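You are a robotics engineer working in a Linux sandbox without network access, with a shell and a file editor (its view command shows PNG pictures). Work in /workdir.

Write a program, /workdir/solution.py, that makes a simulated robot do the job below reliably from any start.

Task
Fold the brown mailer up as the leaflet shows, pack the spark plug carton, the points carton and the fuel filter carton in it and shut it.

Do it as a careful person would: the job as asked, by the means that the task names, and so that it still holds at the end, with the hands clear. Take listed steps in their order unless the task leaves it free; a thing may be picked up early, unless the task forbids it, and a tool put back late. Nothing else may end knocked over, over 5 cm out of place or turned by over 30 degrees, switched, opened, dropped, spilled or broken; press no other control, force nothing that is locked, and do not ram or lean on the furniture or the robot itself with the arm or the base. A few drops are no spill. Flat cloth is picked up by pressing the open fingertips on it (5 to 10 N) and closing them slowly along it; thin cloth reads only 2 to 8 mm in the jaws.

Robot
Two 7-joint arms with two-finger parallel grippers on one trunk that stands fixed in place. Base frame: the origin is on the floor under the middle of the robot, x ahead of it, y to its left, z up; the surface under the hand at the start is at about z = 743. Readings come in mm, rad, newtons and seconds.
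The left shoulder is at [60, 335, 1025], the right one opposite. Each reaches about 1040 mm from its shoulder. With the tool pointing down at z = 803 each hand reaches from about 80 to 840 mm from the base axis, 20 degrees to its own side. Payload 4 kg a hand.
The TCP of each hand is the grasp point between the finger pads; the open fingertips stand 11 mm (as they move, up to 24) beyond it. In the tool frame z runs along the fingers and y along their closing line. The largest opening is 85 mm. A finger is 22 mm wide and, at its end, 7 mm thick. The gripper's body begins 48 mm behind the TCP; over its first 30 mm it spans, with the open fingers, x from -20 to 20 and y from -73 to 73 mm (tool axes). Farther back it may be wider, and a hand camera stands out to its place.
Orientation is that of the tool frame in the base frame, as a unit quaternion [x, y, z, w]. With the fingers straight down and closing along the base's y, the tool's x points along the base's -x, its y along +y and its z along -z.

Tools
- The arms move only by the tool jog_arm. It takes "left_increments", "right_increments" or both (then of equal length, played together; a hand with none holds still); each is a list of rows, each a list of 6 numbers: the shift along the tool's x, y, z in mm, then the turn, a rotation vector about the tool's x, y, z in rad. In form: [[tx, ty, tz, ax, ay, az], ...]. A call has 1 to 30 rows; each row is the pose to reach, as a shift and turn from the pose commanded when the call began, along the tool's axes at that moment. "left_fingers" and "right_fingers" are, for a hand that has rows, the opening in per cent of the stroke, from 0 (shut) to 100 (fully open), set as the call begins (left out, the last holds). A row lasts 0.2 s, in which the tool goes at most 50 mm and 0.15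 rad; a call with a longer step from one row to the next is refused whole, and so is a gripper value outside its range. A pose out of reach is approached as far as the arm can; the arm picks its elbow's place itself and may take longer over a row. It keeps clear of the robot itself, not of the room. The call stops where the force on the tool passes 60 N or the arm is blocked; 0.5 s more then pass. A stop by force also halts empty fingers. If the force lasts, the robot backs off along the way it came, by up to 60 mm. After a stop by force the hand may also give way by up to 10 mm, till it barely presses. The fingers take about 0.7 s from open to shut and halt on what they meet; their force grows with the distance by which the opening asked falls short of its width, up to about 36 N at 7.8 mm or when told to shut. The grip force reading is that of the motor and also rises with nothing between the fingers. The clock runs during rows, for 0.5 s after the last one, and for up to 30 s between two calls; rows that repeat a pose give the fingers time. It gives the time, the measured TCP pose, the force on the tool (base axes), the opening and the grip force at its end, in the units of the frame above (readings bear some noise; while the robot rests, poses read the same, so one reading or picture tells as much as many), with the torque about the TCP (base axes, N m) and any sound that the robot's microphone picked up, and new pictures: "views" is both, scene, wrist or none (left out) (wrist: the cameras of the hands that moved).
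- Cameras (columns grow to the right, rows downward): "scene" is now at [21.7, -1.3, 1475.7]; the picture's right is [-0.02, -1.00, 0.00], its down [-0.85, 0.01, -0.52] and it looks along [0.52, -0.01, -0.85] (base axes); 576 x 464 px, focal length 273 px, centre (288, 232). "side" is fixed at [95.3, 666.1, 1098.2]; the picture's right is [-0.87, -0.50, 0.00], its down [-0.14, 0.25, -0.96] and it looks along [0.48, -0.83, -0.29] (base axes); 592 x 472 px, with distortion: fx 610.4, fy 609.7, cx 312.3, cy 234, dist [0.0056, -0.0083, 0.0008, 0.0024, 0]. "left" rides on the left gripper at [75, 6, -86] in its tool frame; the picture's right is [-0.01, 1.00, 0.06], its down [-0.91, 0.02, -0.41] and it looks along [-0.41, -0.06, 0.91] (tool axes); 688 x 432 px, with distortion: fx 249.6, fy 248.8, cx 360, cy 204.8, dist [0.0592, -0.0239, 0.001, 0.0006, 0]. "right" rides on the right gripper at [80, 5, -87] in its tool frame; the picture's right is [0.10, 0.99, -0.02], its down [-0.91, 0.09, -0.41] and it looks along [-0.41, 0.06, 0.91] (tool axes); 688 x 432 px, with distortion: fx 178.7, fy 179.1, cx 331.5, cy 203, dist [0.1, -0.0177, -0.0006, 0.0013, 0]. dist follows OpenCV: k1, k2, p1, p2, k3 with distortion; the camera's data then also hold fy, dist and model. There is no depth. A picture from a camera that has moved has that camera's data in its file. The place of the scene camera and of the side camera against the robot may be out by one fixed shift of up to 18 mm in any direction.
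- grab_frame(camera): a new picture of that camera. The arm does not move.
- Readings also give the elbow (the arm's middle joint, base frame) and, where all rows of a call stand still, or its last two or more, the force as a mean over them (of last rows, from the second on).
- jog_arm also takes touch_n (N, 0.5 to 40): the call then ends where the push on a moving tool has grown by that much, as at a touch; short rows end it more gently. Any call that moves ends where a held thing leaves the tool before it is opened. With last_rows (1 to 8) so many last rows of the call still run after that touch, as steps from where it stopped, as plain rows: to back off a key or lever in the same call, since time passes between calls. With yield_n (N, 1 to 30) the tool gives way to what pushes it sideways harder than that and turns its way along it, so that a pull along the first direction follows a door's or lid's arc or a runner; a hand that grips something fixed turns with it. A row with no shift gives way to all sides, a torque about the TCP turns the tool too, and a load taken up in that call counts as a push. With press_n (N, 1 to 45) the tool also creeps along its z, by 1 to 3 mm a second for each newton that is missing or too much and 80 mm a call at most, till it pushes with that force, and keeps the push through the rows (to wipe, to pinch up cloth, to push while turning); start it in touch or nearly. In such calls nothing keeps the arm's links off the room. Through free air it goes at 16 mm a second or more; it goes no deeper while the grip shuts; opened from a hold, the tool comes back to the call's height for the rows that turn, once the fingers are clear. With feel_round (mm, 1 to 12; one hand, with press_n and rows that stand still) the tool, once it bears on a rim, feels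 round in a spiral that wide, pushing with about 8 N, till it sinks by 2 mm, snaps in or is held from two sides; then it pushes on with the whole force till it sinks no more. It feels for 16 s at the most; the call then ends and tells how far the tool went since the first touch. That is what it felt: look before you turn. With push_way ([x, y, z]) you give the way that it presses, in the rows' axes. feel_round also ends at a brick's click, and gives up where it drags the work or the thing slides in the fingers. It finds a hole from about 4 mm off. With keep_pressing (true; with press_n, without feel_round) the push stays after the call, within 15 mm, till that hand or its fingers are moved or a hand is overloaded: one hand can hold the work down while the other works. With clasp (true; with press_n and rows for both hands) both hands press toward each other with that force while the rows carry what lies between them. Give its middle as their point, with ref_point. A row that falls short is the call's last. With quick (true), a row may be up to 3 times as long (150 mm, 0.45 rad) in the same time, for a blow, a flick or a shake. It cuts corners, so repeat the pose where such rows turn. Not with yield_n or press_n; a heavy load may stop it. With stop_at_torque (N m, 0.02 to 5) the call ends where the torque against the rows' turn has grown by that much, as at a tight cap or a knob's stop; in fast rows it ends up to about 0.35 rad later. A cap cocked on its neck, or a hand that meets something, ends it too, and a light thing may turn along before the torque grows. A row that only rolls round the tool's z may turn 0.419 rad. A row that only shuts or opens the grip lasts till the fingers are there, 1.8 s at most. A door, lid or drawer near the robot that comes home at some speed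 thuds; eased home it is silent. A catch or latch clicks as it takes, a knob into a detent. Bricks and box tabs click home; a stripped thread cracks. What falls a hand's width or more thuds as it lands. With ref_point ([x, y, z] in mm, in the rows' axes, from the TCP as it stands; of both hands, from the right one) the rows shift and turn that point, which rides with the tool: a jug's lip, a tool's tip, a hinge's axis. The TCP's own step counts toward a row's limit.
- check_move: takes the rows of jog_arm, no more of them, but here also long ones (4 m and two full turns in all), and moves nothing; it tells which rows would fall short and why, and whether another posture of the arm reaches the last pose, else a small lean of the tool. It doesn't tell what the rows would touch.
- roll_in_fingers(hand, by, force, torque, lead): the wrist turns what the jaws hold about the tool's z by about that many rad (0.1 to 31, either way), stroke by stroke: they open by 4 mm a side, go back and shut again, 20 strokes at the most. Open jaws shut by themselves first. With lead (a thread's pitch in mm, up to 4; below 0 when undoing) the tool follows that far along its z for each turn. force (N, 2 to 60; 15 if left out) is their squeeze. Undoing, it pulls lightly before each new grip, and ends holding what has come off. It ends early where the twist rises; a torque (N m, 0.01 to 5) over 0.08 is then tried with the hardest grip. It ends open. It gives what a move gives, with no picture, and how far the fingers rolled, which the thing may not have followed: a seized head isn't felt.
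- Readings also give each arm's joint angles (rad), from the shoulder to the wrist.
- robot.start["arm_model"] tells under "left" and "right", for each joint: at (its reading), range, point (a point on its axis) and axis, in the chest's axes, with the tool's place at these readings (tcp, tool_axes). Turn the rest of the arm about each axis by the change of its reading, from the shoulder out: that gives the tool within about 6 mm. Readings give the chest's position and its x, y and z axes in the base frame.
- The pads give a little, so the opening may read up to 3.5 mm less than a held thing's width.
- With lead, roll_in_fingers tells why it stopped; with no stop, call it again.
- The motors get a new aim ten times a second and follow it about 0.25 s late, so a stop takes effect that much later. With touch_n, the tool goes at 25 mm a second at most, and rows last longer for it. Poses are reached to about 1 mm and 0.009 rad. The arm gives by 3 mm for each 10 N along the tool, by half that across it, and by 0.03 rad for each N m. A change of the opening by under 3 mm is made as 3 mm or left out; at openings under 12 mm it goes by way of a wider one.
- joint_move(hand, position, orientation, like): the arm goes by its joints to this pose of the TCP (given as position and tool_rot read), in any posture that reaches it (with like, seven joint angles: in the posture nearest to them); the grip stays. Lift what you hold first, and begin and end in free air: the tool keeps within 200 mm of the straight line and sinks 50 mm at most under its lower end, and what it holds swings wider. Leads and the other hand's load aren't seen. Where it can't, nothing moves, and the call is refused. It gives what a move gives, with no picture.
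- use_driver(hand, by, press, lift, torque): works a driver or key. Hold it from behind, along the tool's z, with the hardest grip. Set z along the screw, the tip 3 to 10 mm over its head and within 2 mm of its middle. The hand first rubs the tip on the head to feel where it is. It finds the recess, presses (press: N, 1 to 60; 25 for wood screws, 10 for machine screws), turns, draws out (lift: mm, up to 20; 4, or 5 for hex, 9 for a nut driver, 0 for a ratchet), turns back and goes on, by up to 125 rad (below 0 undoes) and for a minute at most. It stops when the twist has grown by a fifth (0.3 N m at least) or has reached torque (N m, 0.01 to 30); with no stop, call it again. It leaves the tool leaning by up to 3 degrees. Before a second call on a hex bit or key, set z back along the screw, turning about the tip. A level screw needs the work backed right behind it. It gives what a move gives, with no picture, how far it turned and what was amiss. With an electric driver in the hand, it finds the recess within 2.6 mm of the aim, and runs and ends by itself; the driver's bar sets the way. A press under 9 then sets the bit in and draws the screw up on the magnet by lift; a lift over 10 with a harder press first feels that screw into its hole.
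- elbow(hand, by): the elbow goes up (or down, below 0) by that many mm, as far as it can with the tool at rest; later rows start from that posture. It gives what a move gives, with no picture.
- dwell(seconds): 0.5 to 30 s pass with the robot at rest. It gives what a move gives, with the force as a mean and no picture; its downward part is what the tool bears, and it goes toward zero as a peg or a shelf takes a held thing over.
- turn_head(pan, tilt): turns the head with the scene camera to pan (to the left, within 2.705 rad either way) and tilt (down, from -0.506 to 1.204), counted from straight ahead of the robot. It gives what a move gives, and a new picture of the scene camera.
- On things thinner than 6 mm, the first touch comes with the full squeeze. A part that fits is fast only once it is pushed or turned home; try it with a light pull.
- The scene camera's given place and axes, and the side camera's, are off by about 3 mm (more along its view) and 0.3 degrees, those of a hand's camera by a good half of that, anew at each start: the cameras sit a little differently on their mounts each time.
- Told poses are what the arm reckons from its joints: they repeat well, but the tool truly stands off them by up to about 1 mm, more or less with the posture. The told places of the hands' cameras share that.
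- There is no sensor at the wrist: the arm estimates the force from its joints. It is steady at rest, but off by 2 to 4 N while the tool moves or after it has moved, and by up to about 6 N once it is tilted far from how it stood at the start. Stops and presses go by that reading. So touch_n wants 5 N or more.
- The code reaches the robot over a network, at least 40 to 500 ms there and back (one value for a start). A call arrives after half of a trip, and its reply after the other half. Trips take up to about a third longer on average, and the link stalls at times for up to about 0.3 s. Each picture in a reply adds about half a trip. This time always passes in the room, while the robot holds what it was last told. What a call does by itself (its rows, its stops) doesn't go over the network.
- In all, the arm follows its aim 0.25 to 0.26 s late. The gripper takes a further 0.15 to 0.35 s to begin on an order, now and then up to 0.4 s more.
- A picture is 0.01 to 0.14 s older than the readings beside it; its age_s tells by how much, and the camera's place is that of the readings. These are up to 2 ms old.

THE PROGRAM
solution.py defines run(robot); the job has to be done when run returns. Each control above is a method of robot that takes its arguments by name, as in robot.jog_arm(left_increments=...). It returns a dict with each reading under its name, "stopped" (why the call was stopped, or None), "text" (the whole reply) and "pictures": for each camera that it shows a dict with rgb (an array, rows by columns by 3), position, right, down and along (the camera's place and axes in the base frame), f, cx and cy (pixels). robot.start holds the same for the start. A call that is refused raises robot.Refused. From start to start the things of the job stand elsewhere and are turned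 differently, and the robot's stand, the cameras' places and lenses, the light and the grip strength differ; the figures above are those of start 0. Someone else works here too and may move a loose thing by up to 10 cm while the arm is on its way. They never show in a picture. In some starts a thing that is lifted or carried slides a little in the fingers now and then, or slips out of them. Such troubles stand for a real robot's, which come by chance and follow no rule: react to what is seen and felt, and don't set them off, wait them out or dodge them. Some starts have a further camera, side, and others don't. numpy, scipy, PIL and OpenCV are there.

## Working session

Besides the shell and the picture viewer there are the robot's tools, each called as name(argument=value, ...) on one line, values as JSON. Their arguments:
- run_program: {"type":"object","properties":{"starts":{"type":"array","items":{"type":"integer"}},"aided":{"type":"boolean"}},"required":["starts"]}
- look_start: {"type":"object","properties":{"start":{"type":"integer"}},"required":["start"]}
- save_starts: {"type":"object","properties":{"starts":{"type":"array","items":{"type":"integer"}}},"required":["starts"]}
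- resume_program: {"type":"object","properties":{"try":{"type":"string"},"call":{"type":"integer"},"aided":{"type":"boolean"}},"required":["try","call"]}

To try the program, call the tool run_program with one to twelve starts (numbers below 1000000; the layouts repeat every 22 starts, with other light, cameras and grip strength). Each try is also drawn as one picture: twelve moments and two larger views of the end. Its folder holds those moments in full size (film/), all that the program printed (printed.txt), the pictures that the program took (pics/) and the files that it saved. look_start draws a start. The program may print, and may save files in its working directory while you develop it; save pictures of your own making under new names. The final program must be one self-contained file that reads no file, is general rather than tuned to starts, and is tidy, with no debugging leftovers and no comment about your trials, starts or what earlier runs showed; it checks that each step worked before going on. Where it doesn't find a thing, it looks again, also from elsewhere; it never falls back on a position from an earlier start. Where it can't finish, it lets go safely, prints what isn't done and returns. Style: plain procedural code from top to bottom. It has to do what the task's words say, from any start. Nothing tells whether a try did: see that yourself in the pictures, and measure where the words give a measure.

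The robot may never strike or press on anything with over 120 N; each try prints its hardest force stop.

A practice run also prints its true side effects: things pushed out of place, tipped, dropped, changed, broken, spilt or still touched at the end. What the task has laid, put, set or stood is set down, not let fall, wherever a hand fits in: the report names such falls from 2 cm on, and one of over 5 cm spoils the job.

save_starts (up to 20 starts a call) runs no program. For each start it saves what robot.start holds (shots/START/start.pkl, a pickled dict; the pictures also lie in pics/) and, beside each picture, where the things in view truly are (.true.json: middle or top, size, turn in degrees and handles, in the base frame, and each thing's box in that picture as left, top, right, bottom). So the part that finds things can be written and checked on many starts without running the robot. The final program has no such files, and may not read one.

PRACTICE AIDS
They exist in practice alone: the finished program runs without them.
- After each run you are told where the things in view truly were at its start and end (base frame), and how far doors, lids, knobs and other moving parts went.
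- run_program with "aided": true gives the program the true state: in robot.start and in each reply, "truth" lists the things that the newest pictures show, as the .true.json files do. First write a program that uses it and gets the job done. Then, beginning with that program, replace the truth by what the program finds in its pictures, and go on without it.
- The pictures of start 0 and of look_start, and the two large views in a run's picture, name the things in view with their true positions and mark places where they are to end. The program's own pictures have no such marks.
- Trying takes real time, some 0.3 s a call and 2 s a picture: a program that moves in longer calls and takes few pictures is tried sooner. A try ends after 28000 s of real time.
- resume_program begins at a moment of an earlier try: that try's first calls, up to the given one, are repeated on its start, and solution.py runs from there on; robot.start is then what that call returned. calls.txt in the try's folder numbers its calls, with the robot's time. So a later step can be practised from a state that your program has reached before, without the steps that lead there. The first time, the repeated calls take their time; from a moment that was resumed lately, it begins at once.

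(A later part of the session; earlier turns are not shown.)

View /workdir/w/a.png

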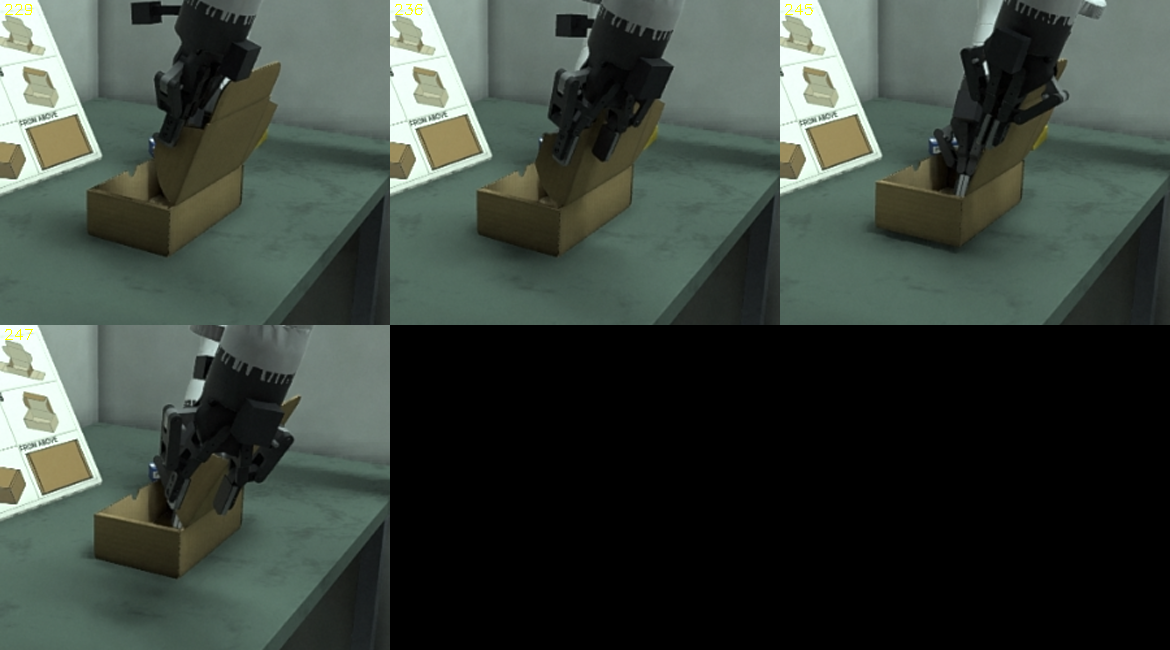

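```bash
cd /workdir && cat w/lib1.py
```

```text
import numpy as np, cv2, pickle
from scipy.spatial.transform import Rotation as Rot
HANDS = ('left', 'right')
TIP = 24.0
S = {}
LOG = open('log.txt', 'w')
def log(*a):
    print(*a, file=LOG, flush=True)
def pose(p, R):
    T = np.eye(4); T[:3, :3] = R; T[:3, 3] = p
    return T
def rot(ax, deg):
    return Rot.from_euler(ax, deg, degrees=True).as_matrix()
def measured(h):
    r = S['last']
    return pose(r[h + '_position'], Rot.from_quat(r[h + '_tool_rot']).as_matrix())
def init(robot):
    S['robot'] = robot; S['last'] = robot.start; S['n'] = 0
    for h in HANDS: S[h] = measured(h)
def setbox(x, y, z, yaw):
    S['box'] = pose((x, y, z), rot('z', yaw))
BD = np.array([[0, -1, 0], [-1, 0, 0], [0, 0, -1.0]])
def B(x, y, z, lx=0, ly=0, spin=0, tip=TIP):
    """tip at x,y,z in box frame; the hand leans by lx toward +X, ly toward +Y; spin CCW from above"""
    R = rot('x', -ly) @ rot('y', lx) @ rot('z', spin) @ BD
    return S['box'] @ pose(np.array([x, y, z]) - tip * R[:, 2], R)
def tipof(h, tip=TIP):
    T = np.linalg.inv(S['box']) @ measured(h)
    return T[:3, 3] + tip * T[:3, 2]
def force(h):
    return S['box'][:3, :3].T @ np.array(S['last'].get(h + '_mean force', S['last'][h + '_force']))
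def delta(A, Bb):
    D = np.linalg.inv(A) @ Bb
    return np.r_[D[:3, 3], Rot.from_matrix(D[:3, :3]).as_rotvec()]
def part(A, d):
    return A @ pose(d[:3], Rot.from_rotvec(d[3:]).as_matrix())
def split(h, T):
    z = -T[:3, 2]; ax = np.cross([0, 0, 1], z); sw = ax / max(np.linalg.norm(ax), 1e-9) * np.arccos(np.clip(z[2], -1, 1))
    x = Rot.from_rotvec(-sw).apply(T[:3, 0]); lo = -235 if h == 'left' else -125
    return np.r_[T[:3, 3] + TIP * T[:3, 2], sw[:2], (np.degrees(np.arctan2(x[1], x[0])) - lo) % 360 + lo]
def join(v):
    R = Rot.from_rotvec([v[3], v[4], 0]).as_matrix() @ rot('z', v[5]) @ np.diag([1, -1, -1.])
    return pose(v[:3] - TIP * R[:, 2], R)
def between(h, A, Bb, n):
    a, b = split(h, A), split(h, Bb)
    return [join(a + (b - a) * (i + 1) / n) for i in range(n)]
def nrows(h, A, Bb, step, turn):
    P = [A] + between(h, A, Bb, 6); d = np.array([delta(a, b) for a, b in zip(P, P[1:])])
    return int(6 * max(np.linalg.norm(d[:, :3], axis=1).max() / step, np.linalg.norm(d[:, 3:], axis=1).max() / turn)) + 1
def fmt(v): return ','.join(str(int(round(x))) for x in v)
def fmt1(v): return ','.join(f'{x:.1f}' for x in v)
def note(r, hs, tag=''):
    S['last'] = r; S['n'] += 1
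    extra = [l for l in r['text'].split('\n') if not l.startswith(('t:', 'left_', 'right_', 'chest', 'head', 'left joints', 'right joints'))]
    extra = ' | '.join(extra).replace('the force on the tool changed by as much as was asked; the commanded pose now lies on the row\'s line, as far along as the tool got', 'TOUCH').replace('the held thing left the tool; the commanded pose is now the measured one', 'LEFT').replace('out of reach, approached as far as the arm can', 'SHORT')
    log(S['n'], tag, *[f"{h[0]}({fmt(tipof(h))}) F({fmt(force(h))})" + (f" g{r[h+'_finger_gap']:.0f}" if r[h+'_finger_gap'] > 1 else '') + (f" EL{r[h+'_elbow'][1]:.0f}" if abs(r[h+'_elbow'][1]) > 350 else '') + (f" J7={r[h+'_joint angles'][6]:.1f}" if abs(r[h+'_joint angles'][6]) > 2.4 else '') for h in hs], extra[:220], state(r.get('truth', [])))
SEEN = {}
def changed(T):
    out = [(n, t['now']) for n, t in sorted(T.items()) if abs(t.get('now', 0) - SEEN.get(n, 0)) > 0.9]
    SEEN.update(out)
    return ' '.join(f"{short(n)}={v:.0f}" for n, v in out)
def state(T):
    T = {t['name']: t for t in T}
    m = T.get('brown mailer')
    b = f"[{m['centre'][0]:.0f},{m['centre'][1]:.0f},{m['centre'][2]:.0f} y{m['yaw']:.0f} t{m['tilt']:.0f}] " if m else ''
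    same = b == SEEN.get('b'); SEEN['b'] = b
    return ('' if same else b) + changed(T)
def move(left=None, right=None, step=40, turn=0.14, lf=None, rf=None, **kw):
    ways = {h: (w if isinstance(w, list) else [w]) for h, w in zip(HANDS, (left, right)) if w is not None}
    rows = {h: [] for h in ways}; at = {h: S[h] for h in ways}
    for k in range(max(map(len, ways.values()))):
        to = {h: w[min(k, len(w) - 1)] for h, w in ways.items()}
        n = max(nrows(h, at[h], to[h], step, turn) for h in ways)
        for h in ways:
            rows[h] += between(h, at[h], to[h], n)
            at[h] = rows[h][-1]
    N = len(next(iter(rows.values())))
    for i in range(0, N, 30):
        a = dict(kw)
        for h in ways:
            a[h + '_increments'] = [delta(S[h], T).tolist() for T in rows[h][i:i + 30]]
        if lf is not None: a['left_fingers'] = lf
        if rf is not None: a['right_fingers'] = rf
        r = S['robot'].jog_arm(**a); S['last'] = r
        for h in ways: S[h] = rows[h][i:i + 30][-1]
        note(r, list(ways))
        for h in ways:
            if r['stopped'] or 'press_n' in kw: S[h] = measured(h)
        if r['stopped'] and 'left the tool' in r['text']:
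            k = i + int(r['text'].split('stopped in row ')[1].split()[0]) - 1
            return move(step=step, turn=turn, **{h: rows[h][k:] for h in ways}, **kw)
        if 'out of reach' in r['text'] or (r['stopped'] and 'touch_n' not in kw):
            snap('side', 'scene'); raise SystemExit
        if r['stopped']: break
    return r
def dwell(s):
    note(S['robot'].dwell(seconds=s), HANDS, 'dwell')
SH = {'left ': 'L', 'right ': 'R', 'brown mailer ': '', ' wall': '', 'wall ': '', 'front ear': 'fe', 'back ear': 'be', 'lid wing': 'wing', ' flap': ''}
def short(n):
    for a, b in SH.items(): n = n.replace(a, b)
    return n
def snap(*cams):
    T = {}
    for c in cams:
        r = S['robot'].grab_frame(camera=c); S['n'] += 1
        T.update({t['name']: t for t in r.get('truth', [])})
    if not cams: T = {t['name']: t for t in S['last'].get('truth', [])}
    log('   ', S['n'], *cams, state(T.values()))
    S['T'] = T
    return T
def rebox():
    T = {t['name']: t for t in S['last']['truth']}; T.update(S.get('T', {})); m = T['brown mailer']
    setbox(m['centre'][0], m['centre'][1], S['box'][2, 3], m['yaw'])
def sync(*hs):
    for h in hs: S[h] = measured(h)
def tiplen(gap):
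    return float(np.interp(gap, [0, 20, 43, 65, 85], [24, 24, 22.3, 17.8, 11]))
def F(x, y, z, lx, ly, spin, gap, side, back=0.0):
    """the pad's lower edge of the finger on tool side*y is at x,y,z"""
    return B(x, y, z, lx, ly, spin, tiplen(gap)) @ pose((0, -side * (gap / 2 + back), 0), np.eye(3))
def cs(a): return np.cos(np.radians(a)), np.sin(np.radians(a))
def hold(h, n=20):
    return move(**{h: [S[h]] * 5}, press_n=n, keep_pressing=True, push_way=(S[h][:3, :3].T @ [0, 0, -1]).tolist())
def ang(n): return {short(t['name']):t.get('now') for t in S['last']['truth']}.get(n)
def shift(T, x=0, y=0, z=0):
    return pose(S['box'][:3, :3] @ [x, y, z], np.eye(3)) @ T
def pct(gap): return gap / 85 * 100
def pin(h, x, y, lx, ly=0, spin=0, n=22):
    """hold the floor down"""
    T = B(x, y, 0, lx, ly, spin); R = T[:3, :3]
    z = 3 + 11 * abs(R[2, 0]) + 7 * abs(R[2, 1])
    move(**{h: B(x, y, z + 12, lx, ly, spin)}); sync(h)
    off = n * (0.35 * np.array([0, 0, -1.]) + 0.2 * R[:, 2] * -R[2, 2])
    move(**{h: pose(off, np.eye(3)) @ B(x, y, z, lx, ly, spin)}, step=6)
    S[h + 'up'] = B(x, y, z + 10, lx, ly, spin)
def unpin(h, up=70):
    move(**{h: S[h + 'up']}, step=8)
    move(**{h: shift(S[h + 'up'], z=up)}); sync(h)
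def rebox():
    m = {t['name']: t for t in S['last']['truth']}['brown mailer']
    setbox(m['centre'][0], m['centre'][1], S['box'][2, 3], m['yaw'])
def trim(h, f, n=2):
    for i in range(n):
        d = force(h) - f
        if np.abs(d).max() < 2.5: break
        move(**{h: shift(S[h], *(0.5 * d))}, step=6)
def pin(h, x, y, lx, ly=0, spin=0, n=22, fx=0, fy=0):
    T = B(x, y, 0, lx, ly, spin); R = T[:3, :3]
    z = 3 + 11 * abs(R[2, 0]) + 7 * abs(R[2, 1])
    move(**{h: B(x, y, z + 12, lx, ly, spin)}); sync(h)
    move(**{h: B(x, y, z - 0.3 * n, lx, ly, spin)}, step=6)
    trim(h, [fx, fy, n], 3)
    S[h + 'up'] = B(x, y, z + 10, lx, ly, spin)
TIPPTS = np.array([(x, y, z) for x in (-11, 11) for y, z in ((-7, 0), (7, 0), (-13, -7), (13, -7))], float)
def against(p, n, lx, ly, spin, zlow=None):
    """shut fingertip behind the plane through p that it pushes along n"""
    R = rot('x', -ly) @ rot('y', lx) @ rot('z', spin) @ BD
    Q = TIPPTS @ R.T; n = np.array(n, float)
    c = np.array(p, float) - n * (Q @ n).max()
    if zlow is not None: c[2] = zlow - Q[:, 2].min()
    return B(*c, lx, ly, spin)
def trim(h, f, n=2, most=99):
    for i in range(n):
        d = force(h) - f
        if np.abs(d).max() < 2.5: break
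        d = d * [0.65, 0.65, 0.55]
        move(**{h: shift(S[h], *(d * min(1, most / np.linalg.norm(d))))}, step=6)
```

```bash
cd /workdir && cat w/t.py && cat w/e.py && cat w/b.sh w/v.sh w/l.sh && cat w/z.py w/cam.py
```

```text
def rebox():
    m = {t['name']: t for t in S['last']['truth']}['brown mailer']
    setbox(m['centre'][0], m['centre'][1], S['box'][2, 3], m['yaw'])
def drag(x,y,yaw):
    move(B(120,0,60,15),B(-120,0,60,-15),lf=0,rf=0)
    move(B(120,0,15,15),B(-120,0,15,-15)); sync(*HANDS)
    move(B(120,0,0,15),B(-120,0,0,-15),step=5)
    b=S['box']; x0,y0,z=b[:3,3]; a0=np.degrees(np.arctan2(b[1,0],b[0,0])); L=[];R=[]
    for t in np.linspace(0,1,9)[1:]:
        setbox(x0+(x-x0)*t,y0+(y-y0)*t,z,a0+(yaw-a0)*t); L.append(B(120,0,0,15)); R.append(B(-120,0,0,-15))
    move(L,R,step=15)
    move(B(120,0,15,15),B(-120,0,15,-15),step=6); rebox()
def E(x,y,z,lx,ly,spin,ex=-11,ey=0):
    """the fingertip's edge at tool (ex,ey) is at x,y,z"""
    return B(x,y,z,lx,ly,spin) @ pose((-ex,-ey,0),np.eye(3))
def front():
    W=lambda y,z,x=-22: B(x,y-11,z)
    move(B(0,35,50,30,0,90),W(-122,20),rf=0); pin('left',0,35,30,0,90,38,0,7); sync('right')
    move(right=W(-122,0.3),step=8)
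    P=S['left']
    move(right=W(-56.5-47,0.3),step=5)
    def arc(a):
        r=np.interp(a,[0,60,90,130],[47,48,50,55]); return W(-56.5-r*cs(a)[0],0.3+r*cs(a)[1])
    move(right=[arc(a) for a in range(0,151,10)],step=8)
    move(right=W(-7,6),step=4); dwell(3)
    move(right=[W(-5,40),W(-25,70)],step=15); rebox()
def back():
    W=lambda y,z,ly=0: E(-45,y,z,-12,ly,180)
    A=lambda a,r,ly=0: W(56.5+r*cs(a)[0],0.3+r*cs(a)[1],ly)
    unpin('left',90); move(B(150,0,110,20,0,45),B(-100,0,110,-10,0,-30)); move(B(35,-25,90,12,-10),[B(-150,150,100,0,0,-90),W(286,25)]); pin('left',35,-25,12,-10,0,32,0,-3); sync('right'); snap('scene')
def back2():
    W=lambda y,z,ly=0: E(-45,y,z,-12,ly,180)
    A=lambda a,r,ly=0: W(56.5+r*cs(a)[0],0.3+r*cs(a)[1],ly)
    move(right=W(286,-55),step=20)
    move(right=[W(56.5+y,z) for y,z in ((219,-55),(217,-25),(212,5),(203,40),(188,75),(165,110),(135,143),(100,170),(55,190),(10,197))],step=14)
    move(right=[A(90,185,30),A(86,120,32),A(84,52,32)],step=15)
    move(right=[A(100,52,32),A(115,52,32),A(128,52,32)],step=8)
    move(right=[W(17,35,32),W(11,26,32)],step=5)
    trim('right',[0,4,42],5,10)
    for i in range(4):
        dwell(2); z=tipof('right')[2]; trim('right',[0,4,42],1,8)
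        if z<19.5: break
    dwell(4)
    p=tipof('right')
    move(right=[B(*p,-12,32,180),A(125,55,32),A(90,55,32),B(-45,115,30,0,32,180),B(-175,105,30,0,22,175),B(-250,60,40,0,0,165),B(-250,60,50,0,0,-80)],step=15);rebox()
def side(sx): return ('left','right') if sx>0 else ('right','left')
def ear(sx,sy,over=165):
    h=side(sx)[0]
    def P(a,z=5):
        c,s=cs(a); u=np.array([sx*c,-sy*s,0]); n=np.array([-sx*s,-sy*c,0])
        lx=np.interp(a,[0,90,150],[45,28,5]); ly=np.interp(a,[30,120,160],[0,5,16]); r=np.interp(a,[110,150],[30,36]); sp=np.interp(a,[0,70],[90,0])
        return against(np.array([95*sx,56.5*sy,0])+r*u-1.5*n,n,sx*lx,-sy*ly,sp*sx,z)
    Q=lambda x,y,z: B(sx*x,sy*y,z,45*sx,0,90*sx)
    move(**{h:[Q(175,118,40),Q(150,118,14),Q(116,118,14)]})
    move(**{h:[Q(118,100,14),P(0)]},step=10)
    for A in ((15,30,45,60,75,90),(105,120,135,150,over)):
        move(**{h:[P(a) for a in A]},step=10)
    dwell(2)
    move(**{h:[P(150),P(130),P(110),P(90),P(65),Q(150,25,20)]},step=12)
def ears(sx):
    h,o=side(sx)
    move(**{o:B(-30*sx,0,80,-30*sx,0,-90*sx)}); pin(o,-30*sx,0,-30*sx,0,-90*sx,35); snap('scene')
    ear(sx,1); move(**{h:B(175*sx,0,40,45*sx,0,90*sx)}); ear(sx,-1); snap('side')
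def sidewall(sx):
    h,o=side(sx); k='lf' if sx>0 else 'rf'
    L=lambda x,z,lx=0: E(sx*x,0,z,sx*lx,0,90*sx)
    K=lambda x,z,lx=25: E(sx*x,0,z,sx*lx,0,90*sx,11)
    A=lambda a,lx,r=77: L(98.2+r*cs(a)[0],1.5+r*cs(a)[1],lx)
    move(**{h:[L(200,40),L(228,25)]}); sync(h); trim(o,[-7*sx,0,36])
    move(**{h:L(228,0.3)},step=8)
    arc=lambda a: L(163+47*cs(a)[0],0.3+50*cs(a)[1])
    move(**{h:arc(0)},step=5)
    move(**{h:[arc(a) for a in (10,20,30,40,50,60,70,78)]},step=8)
    move(**{h:[L(195,50),L(228,35,20),L(228,18,42)]})
    iron(sx); pinch(sx)
def iron(sx):
    h,o=side(sx); k='lf' if sx>0 else 'rf'
    L=lambda x,z,lx=0: E(sx*x,0,z,sx*lx,0,90*sx)
    A=lambda a,lx,r=77: L(98.2+r*cs(a)[0],1.5+r*cs(a)[1],lx)
    move(**{h:[L(174,17,42),A(25,40),A(40,35),A(55,28),A(70,20),A(85,10),L(88,77)]},step=10)
    move(**{h:[L(x,z) for x,z in ((79,68),(74,62),(70,57),(72,50),(75,42))]},step=3)
    move(**{h:[L(76,62),L(80,75),L(110,90),L(160,95)]},step=15)
def pinch(sx):
    h,o=side(sx); k='lf' if sx>0 else 'rf'
    g=46
    O=lambda a,lx,r=50,g=g: F(sx*(98.2+r*cs(a)[0]+2*cs(a)[1]),0,1.5+r*cs(a)[1]-2*cs(a)[0],sx*lx,0,0,g,-sx)
    C=lambda z,g: B(sx*min(100.5-g/2,94.8),0,z,0,0,0,tiplen(g))
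    move(**{h:[shift(O(50,42),x=75*sx,z=35),shift(O(50,42),x=60*sx,z=2)],k:pct(g)})
    move(**{h:[O(50,42),O(65,38),O(80,27),O(89,17),C(44,46)]},step=8)
    move(**{h:C(41,28),k:pct(28)},step=4)
    move(**{h:C(7,20),k:pct(20)},step=6)
    def shut(z):
        for i in range(4):
            if move(**{h:[C(z,0)]*3,k:0})[h+'_finger_gap']<10.5 and i: break
    shut(6)
    for t in range(3):
        move(**{h:S[h],k:pct(14)}); move(**{h:C(24,14)},step=6); shut(24)
        r=move(**{h:C(-2,0)},step=3)
        if 'click' in r['text']: break
        move(**{h:C(tipof(h)[2],0)},step=5)
    else: raise SystemExit
    move(**{h:C(tipof(h)[2],0)},step=5)
    move(**{h:S[h],k:pct(22)}); move(**{h:C(75,22)}); rebox()
    move(**{h:[B(sx*93,0,68)]*3,k:0}); move(**{h:B(sx*93,0,46)},step=4); move(**{h:B(sx*93,0,75)},step=8)
def LID(phi,T):
    return S['box']@pose((0,56.5,59.4),rot('x',90-phi))@np.linalg.inv(S['box'])@T
def wing(sx):
    h,o=side(sx); k='lf' if sx>0 else 'rf'
    W=lambda w,r=36,y=0: LID(110,B(sx*(87+r*cs(w)[0]),y-r*cs(w)[1],66,0,0,sx*(90-w)))
    move(**{h:W(0,85,20),k:pct(65)}); sync(h)
    move(**{h:[W(0,36,20),W(0)]},step=15)
    for i in range(4):
        if move(**{h:[S[h]]*2,k:0})[h+'_finger_gap']<5: break
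    move(**{h:[W(15),W(30),W(45)]}); move(**{h:[W(w) for w in (60,75,92)]}); snap('side')
    move(**{h:[W(75),W(55)]}); move(**{h:[S[h]]*2,k:pct(30)})
    def V(a,g,x=-8,y=2,s=74):
        return LID(110,B(sx*(87+x),y,s,0,0,-sx*a,tiplen(g)))@pose((-11,-sx*g/2,0),np.eye(3))
    move(**{h:[W(55,80),W(40,100)]})
    move(**{h:[V(20,52,55,20),V(20,52,45,60),V(20,52,-8,60)],k:pct(52)})
    move(**{h:V(20,52)},step=10); snap('side')
    for a,g,x in ((45,46,-10),(65,40,-14),(90,36,-30),(90,30,-42)):
        move(**{h:V(a,g,x),k:pct(g)},step=8)
    for i in range(5):
        g=S['last'][h+'_finger_gap']; move(**{h:[V(90,8,-42)]*2,k:0})
        if g-S['last'][h+'_finger_gap']<1: break
    dwell(3); snap('side')
    move(**{h:[V(90,36,-30),V(65,40,-14),V(40,50,-8,10),V(40,50,30,40)],k:pct(46)},step=12); snap('side')
def run(robot):
    init(robot); setbox(0,0,736,0); rebox()
    move(B(200,20,150,0,10,60),B(-30,0,100,-25,0,-90)); pin('right',-30,0,-25,0,-90,22); wing(1)
cd /workdir; cat w/lib1.py w/t.py w/e.py > solution.py
# crop montage of the side pictures of the last run: v.sh cols [cam]
d=$(ls -d /workdir/runs/* | tail -1)
python - $d $1 ${2:-side} <<'P'
import sys,glob,cv2,numpy as np
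d,cols,cam=sys.argv[1],int(sys.argv[2]),sys.argv[3]
ims=[]
for f in sorted(glob.glob(f'{d}/pics/*_{cam}.png')):
    im=cv2.imread(f)
    if cam=='side': im=cv2.resize(im[130:380,200:500],None,fx=1.3,fy=1.3,interpolation=cv2.INTER_CUBIC)
    cv2.putText(im,f.split('/')[-1][:3],(3,14),0,0.5,(0,255,255),1); ims.append(im)
while len(ims)%cols: ims.append(ims[0]*0)
cv2.imwrite('/workdir/w/a.png',np.vstack([np.hstack(ims[i:i+cols]) for i in range(0,len(ims),cols)]))
P
d=$(ls -d /workdir/runs/* | tail -1); echo $d; awk "/^----/{s=\"\"} {s=s \$0 \"\\n\"} END{printf \"%s\", s}" $d/log.txt
import cv2,glob,numpy as np,sys
# z.py cam x0 x1 y0 y1 scale [n last] : crops of the last run's pictures
d=sorted(glob.glob('/workdir/runs/*'))[-1]
cam=sys.argv[1]; x0,x1,y0,y1=map(int,sys.argv[2:6]); s=float(sys.argv[6]); n=int(sys.argv[7]) if len(sys.argv)>7 else 1
ims=[cv2.resize(cv2.imread(f)[y0:y1,x0:x1],None,fx=s,fy=s,interpolation=cv2.INTER_CUBIC) for f in sorted(glob.glob(d+f'/pics/*{cam}.png'))[-n:]]
cv2.imwrite('/workdir/w/a.png',np.hstack(ims))
import numpy as np, cv2
def project(pic, P):
    P=np.asarray(P,float); d=P-np.array(pic['position'])
    z=d@np.array(pic['along']); x=d@np.array(pic['right'])/z; y=d@np.array(pic['down'])/z
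    k=pic.get('dist')
    ok=(z>1)
    if k is not None:
        r2=x*x+y*y; g=1+k[0]*r2+k[1]*r2*r2+k[4]*r2**3
        ok&=(1+3*k[0]*r2+5*k[1]*r2*r2)>0.05
        x,y=x*g+2*k[2]*x*y+k[3]*(r2+2*x*x), y*g+k[2]*(r2+2*y*y)+2*k[3]*x*y
    uv=np.stack([pic['f']*x+pic['cx'],pic.get('fy',pic['f'])*y+pic['cy']],-1)
    uv[~ok]=-1e4
    return uv
def rectify(pic,c,yaw,z,xr,yr,s):
    a=np.radians(yaw); ex=np.array([np.cos(a),np.sin(a),0]); ey=np.array([-np.sin(a),np.cos(a),0])
    X,Y=np.meshgrid(np.arange(xr[0],xr[1],1/s),np.arange(yr[1],yr[0],-1/s))
    P=np.array([c[0],c[1],z])+X[...,None]*ex+Y[...,None]*ey
    uv=project(pic,P).astype(np.float32)
    return cv2.remap(np.ascontiguousarray(pic['rgb'][:,:,::-1]),uv[...,0],uv[...,1],cv2.INTER_CUBIC)
```

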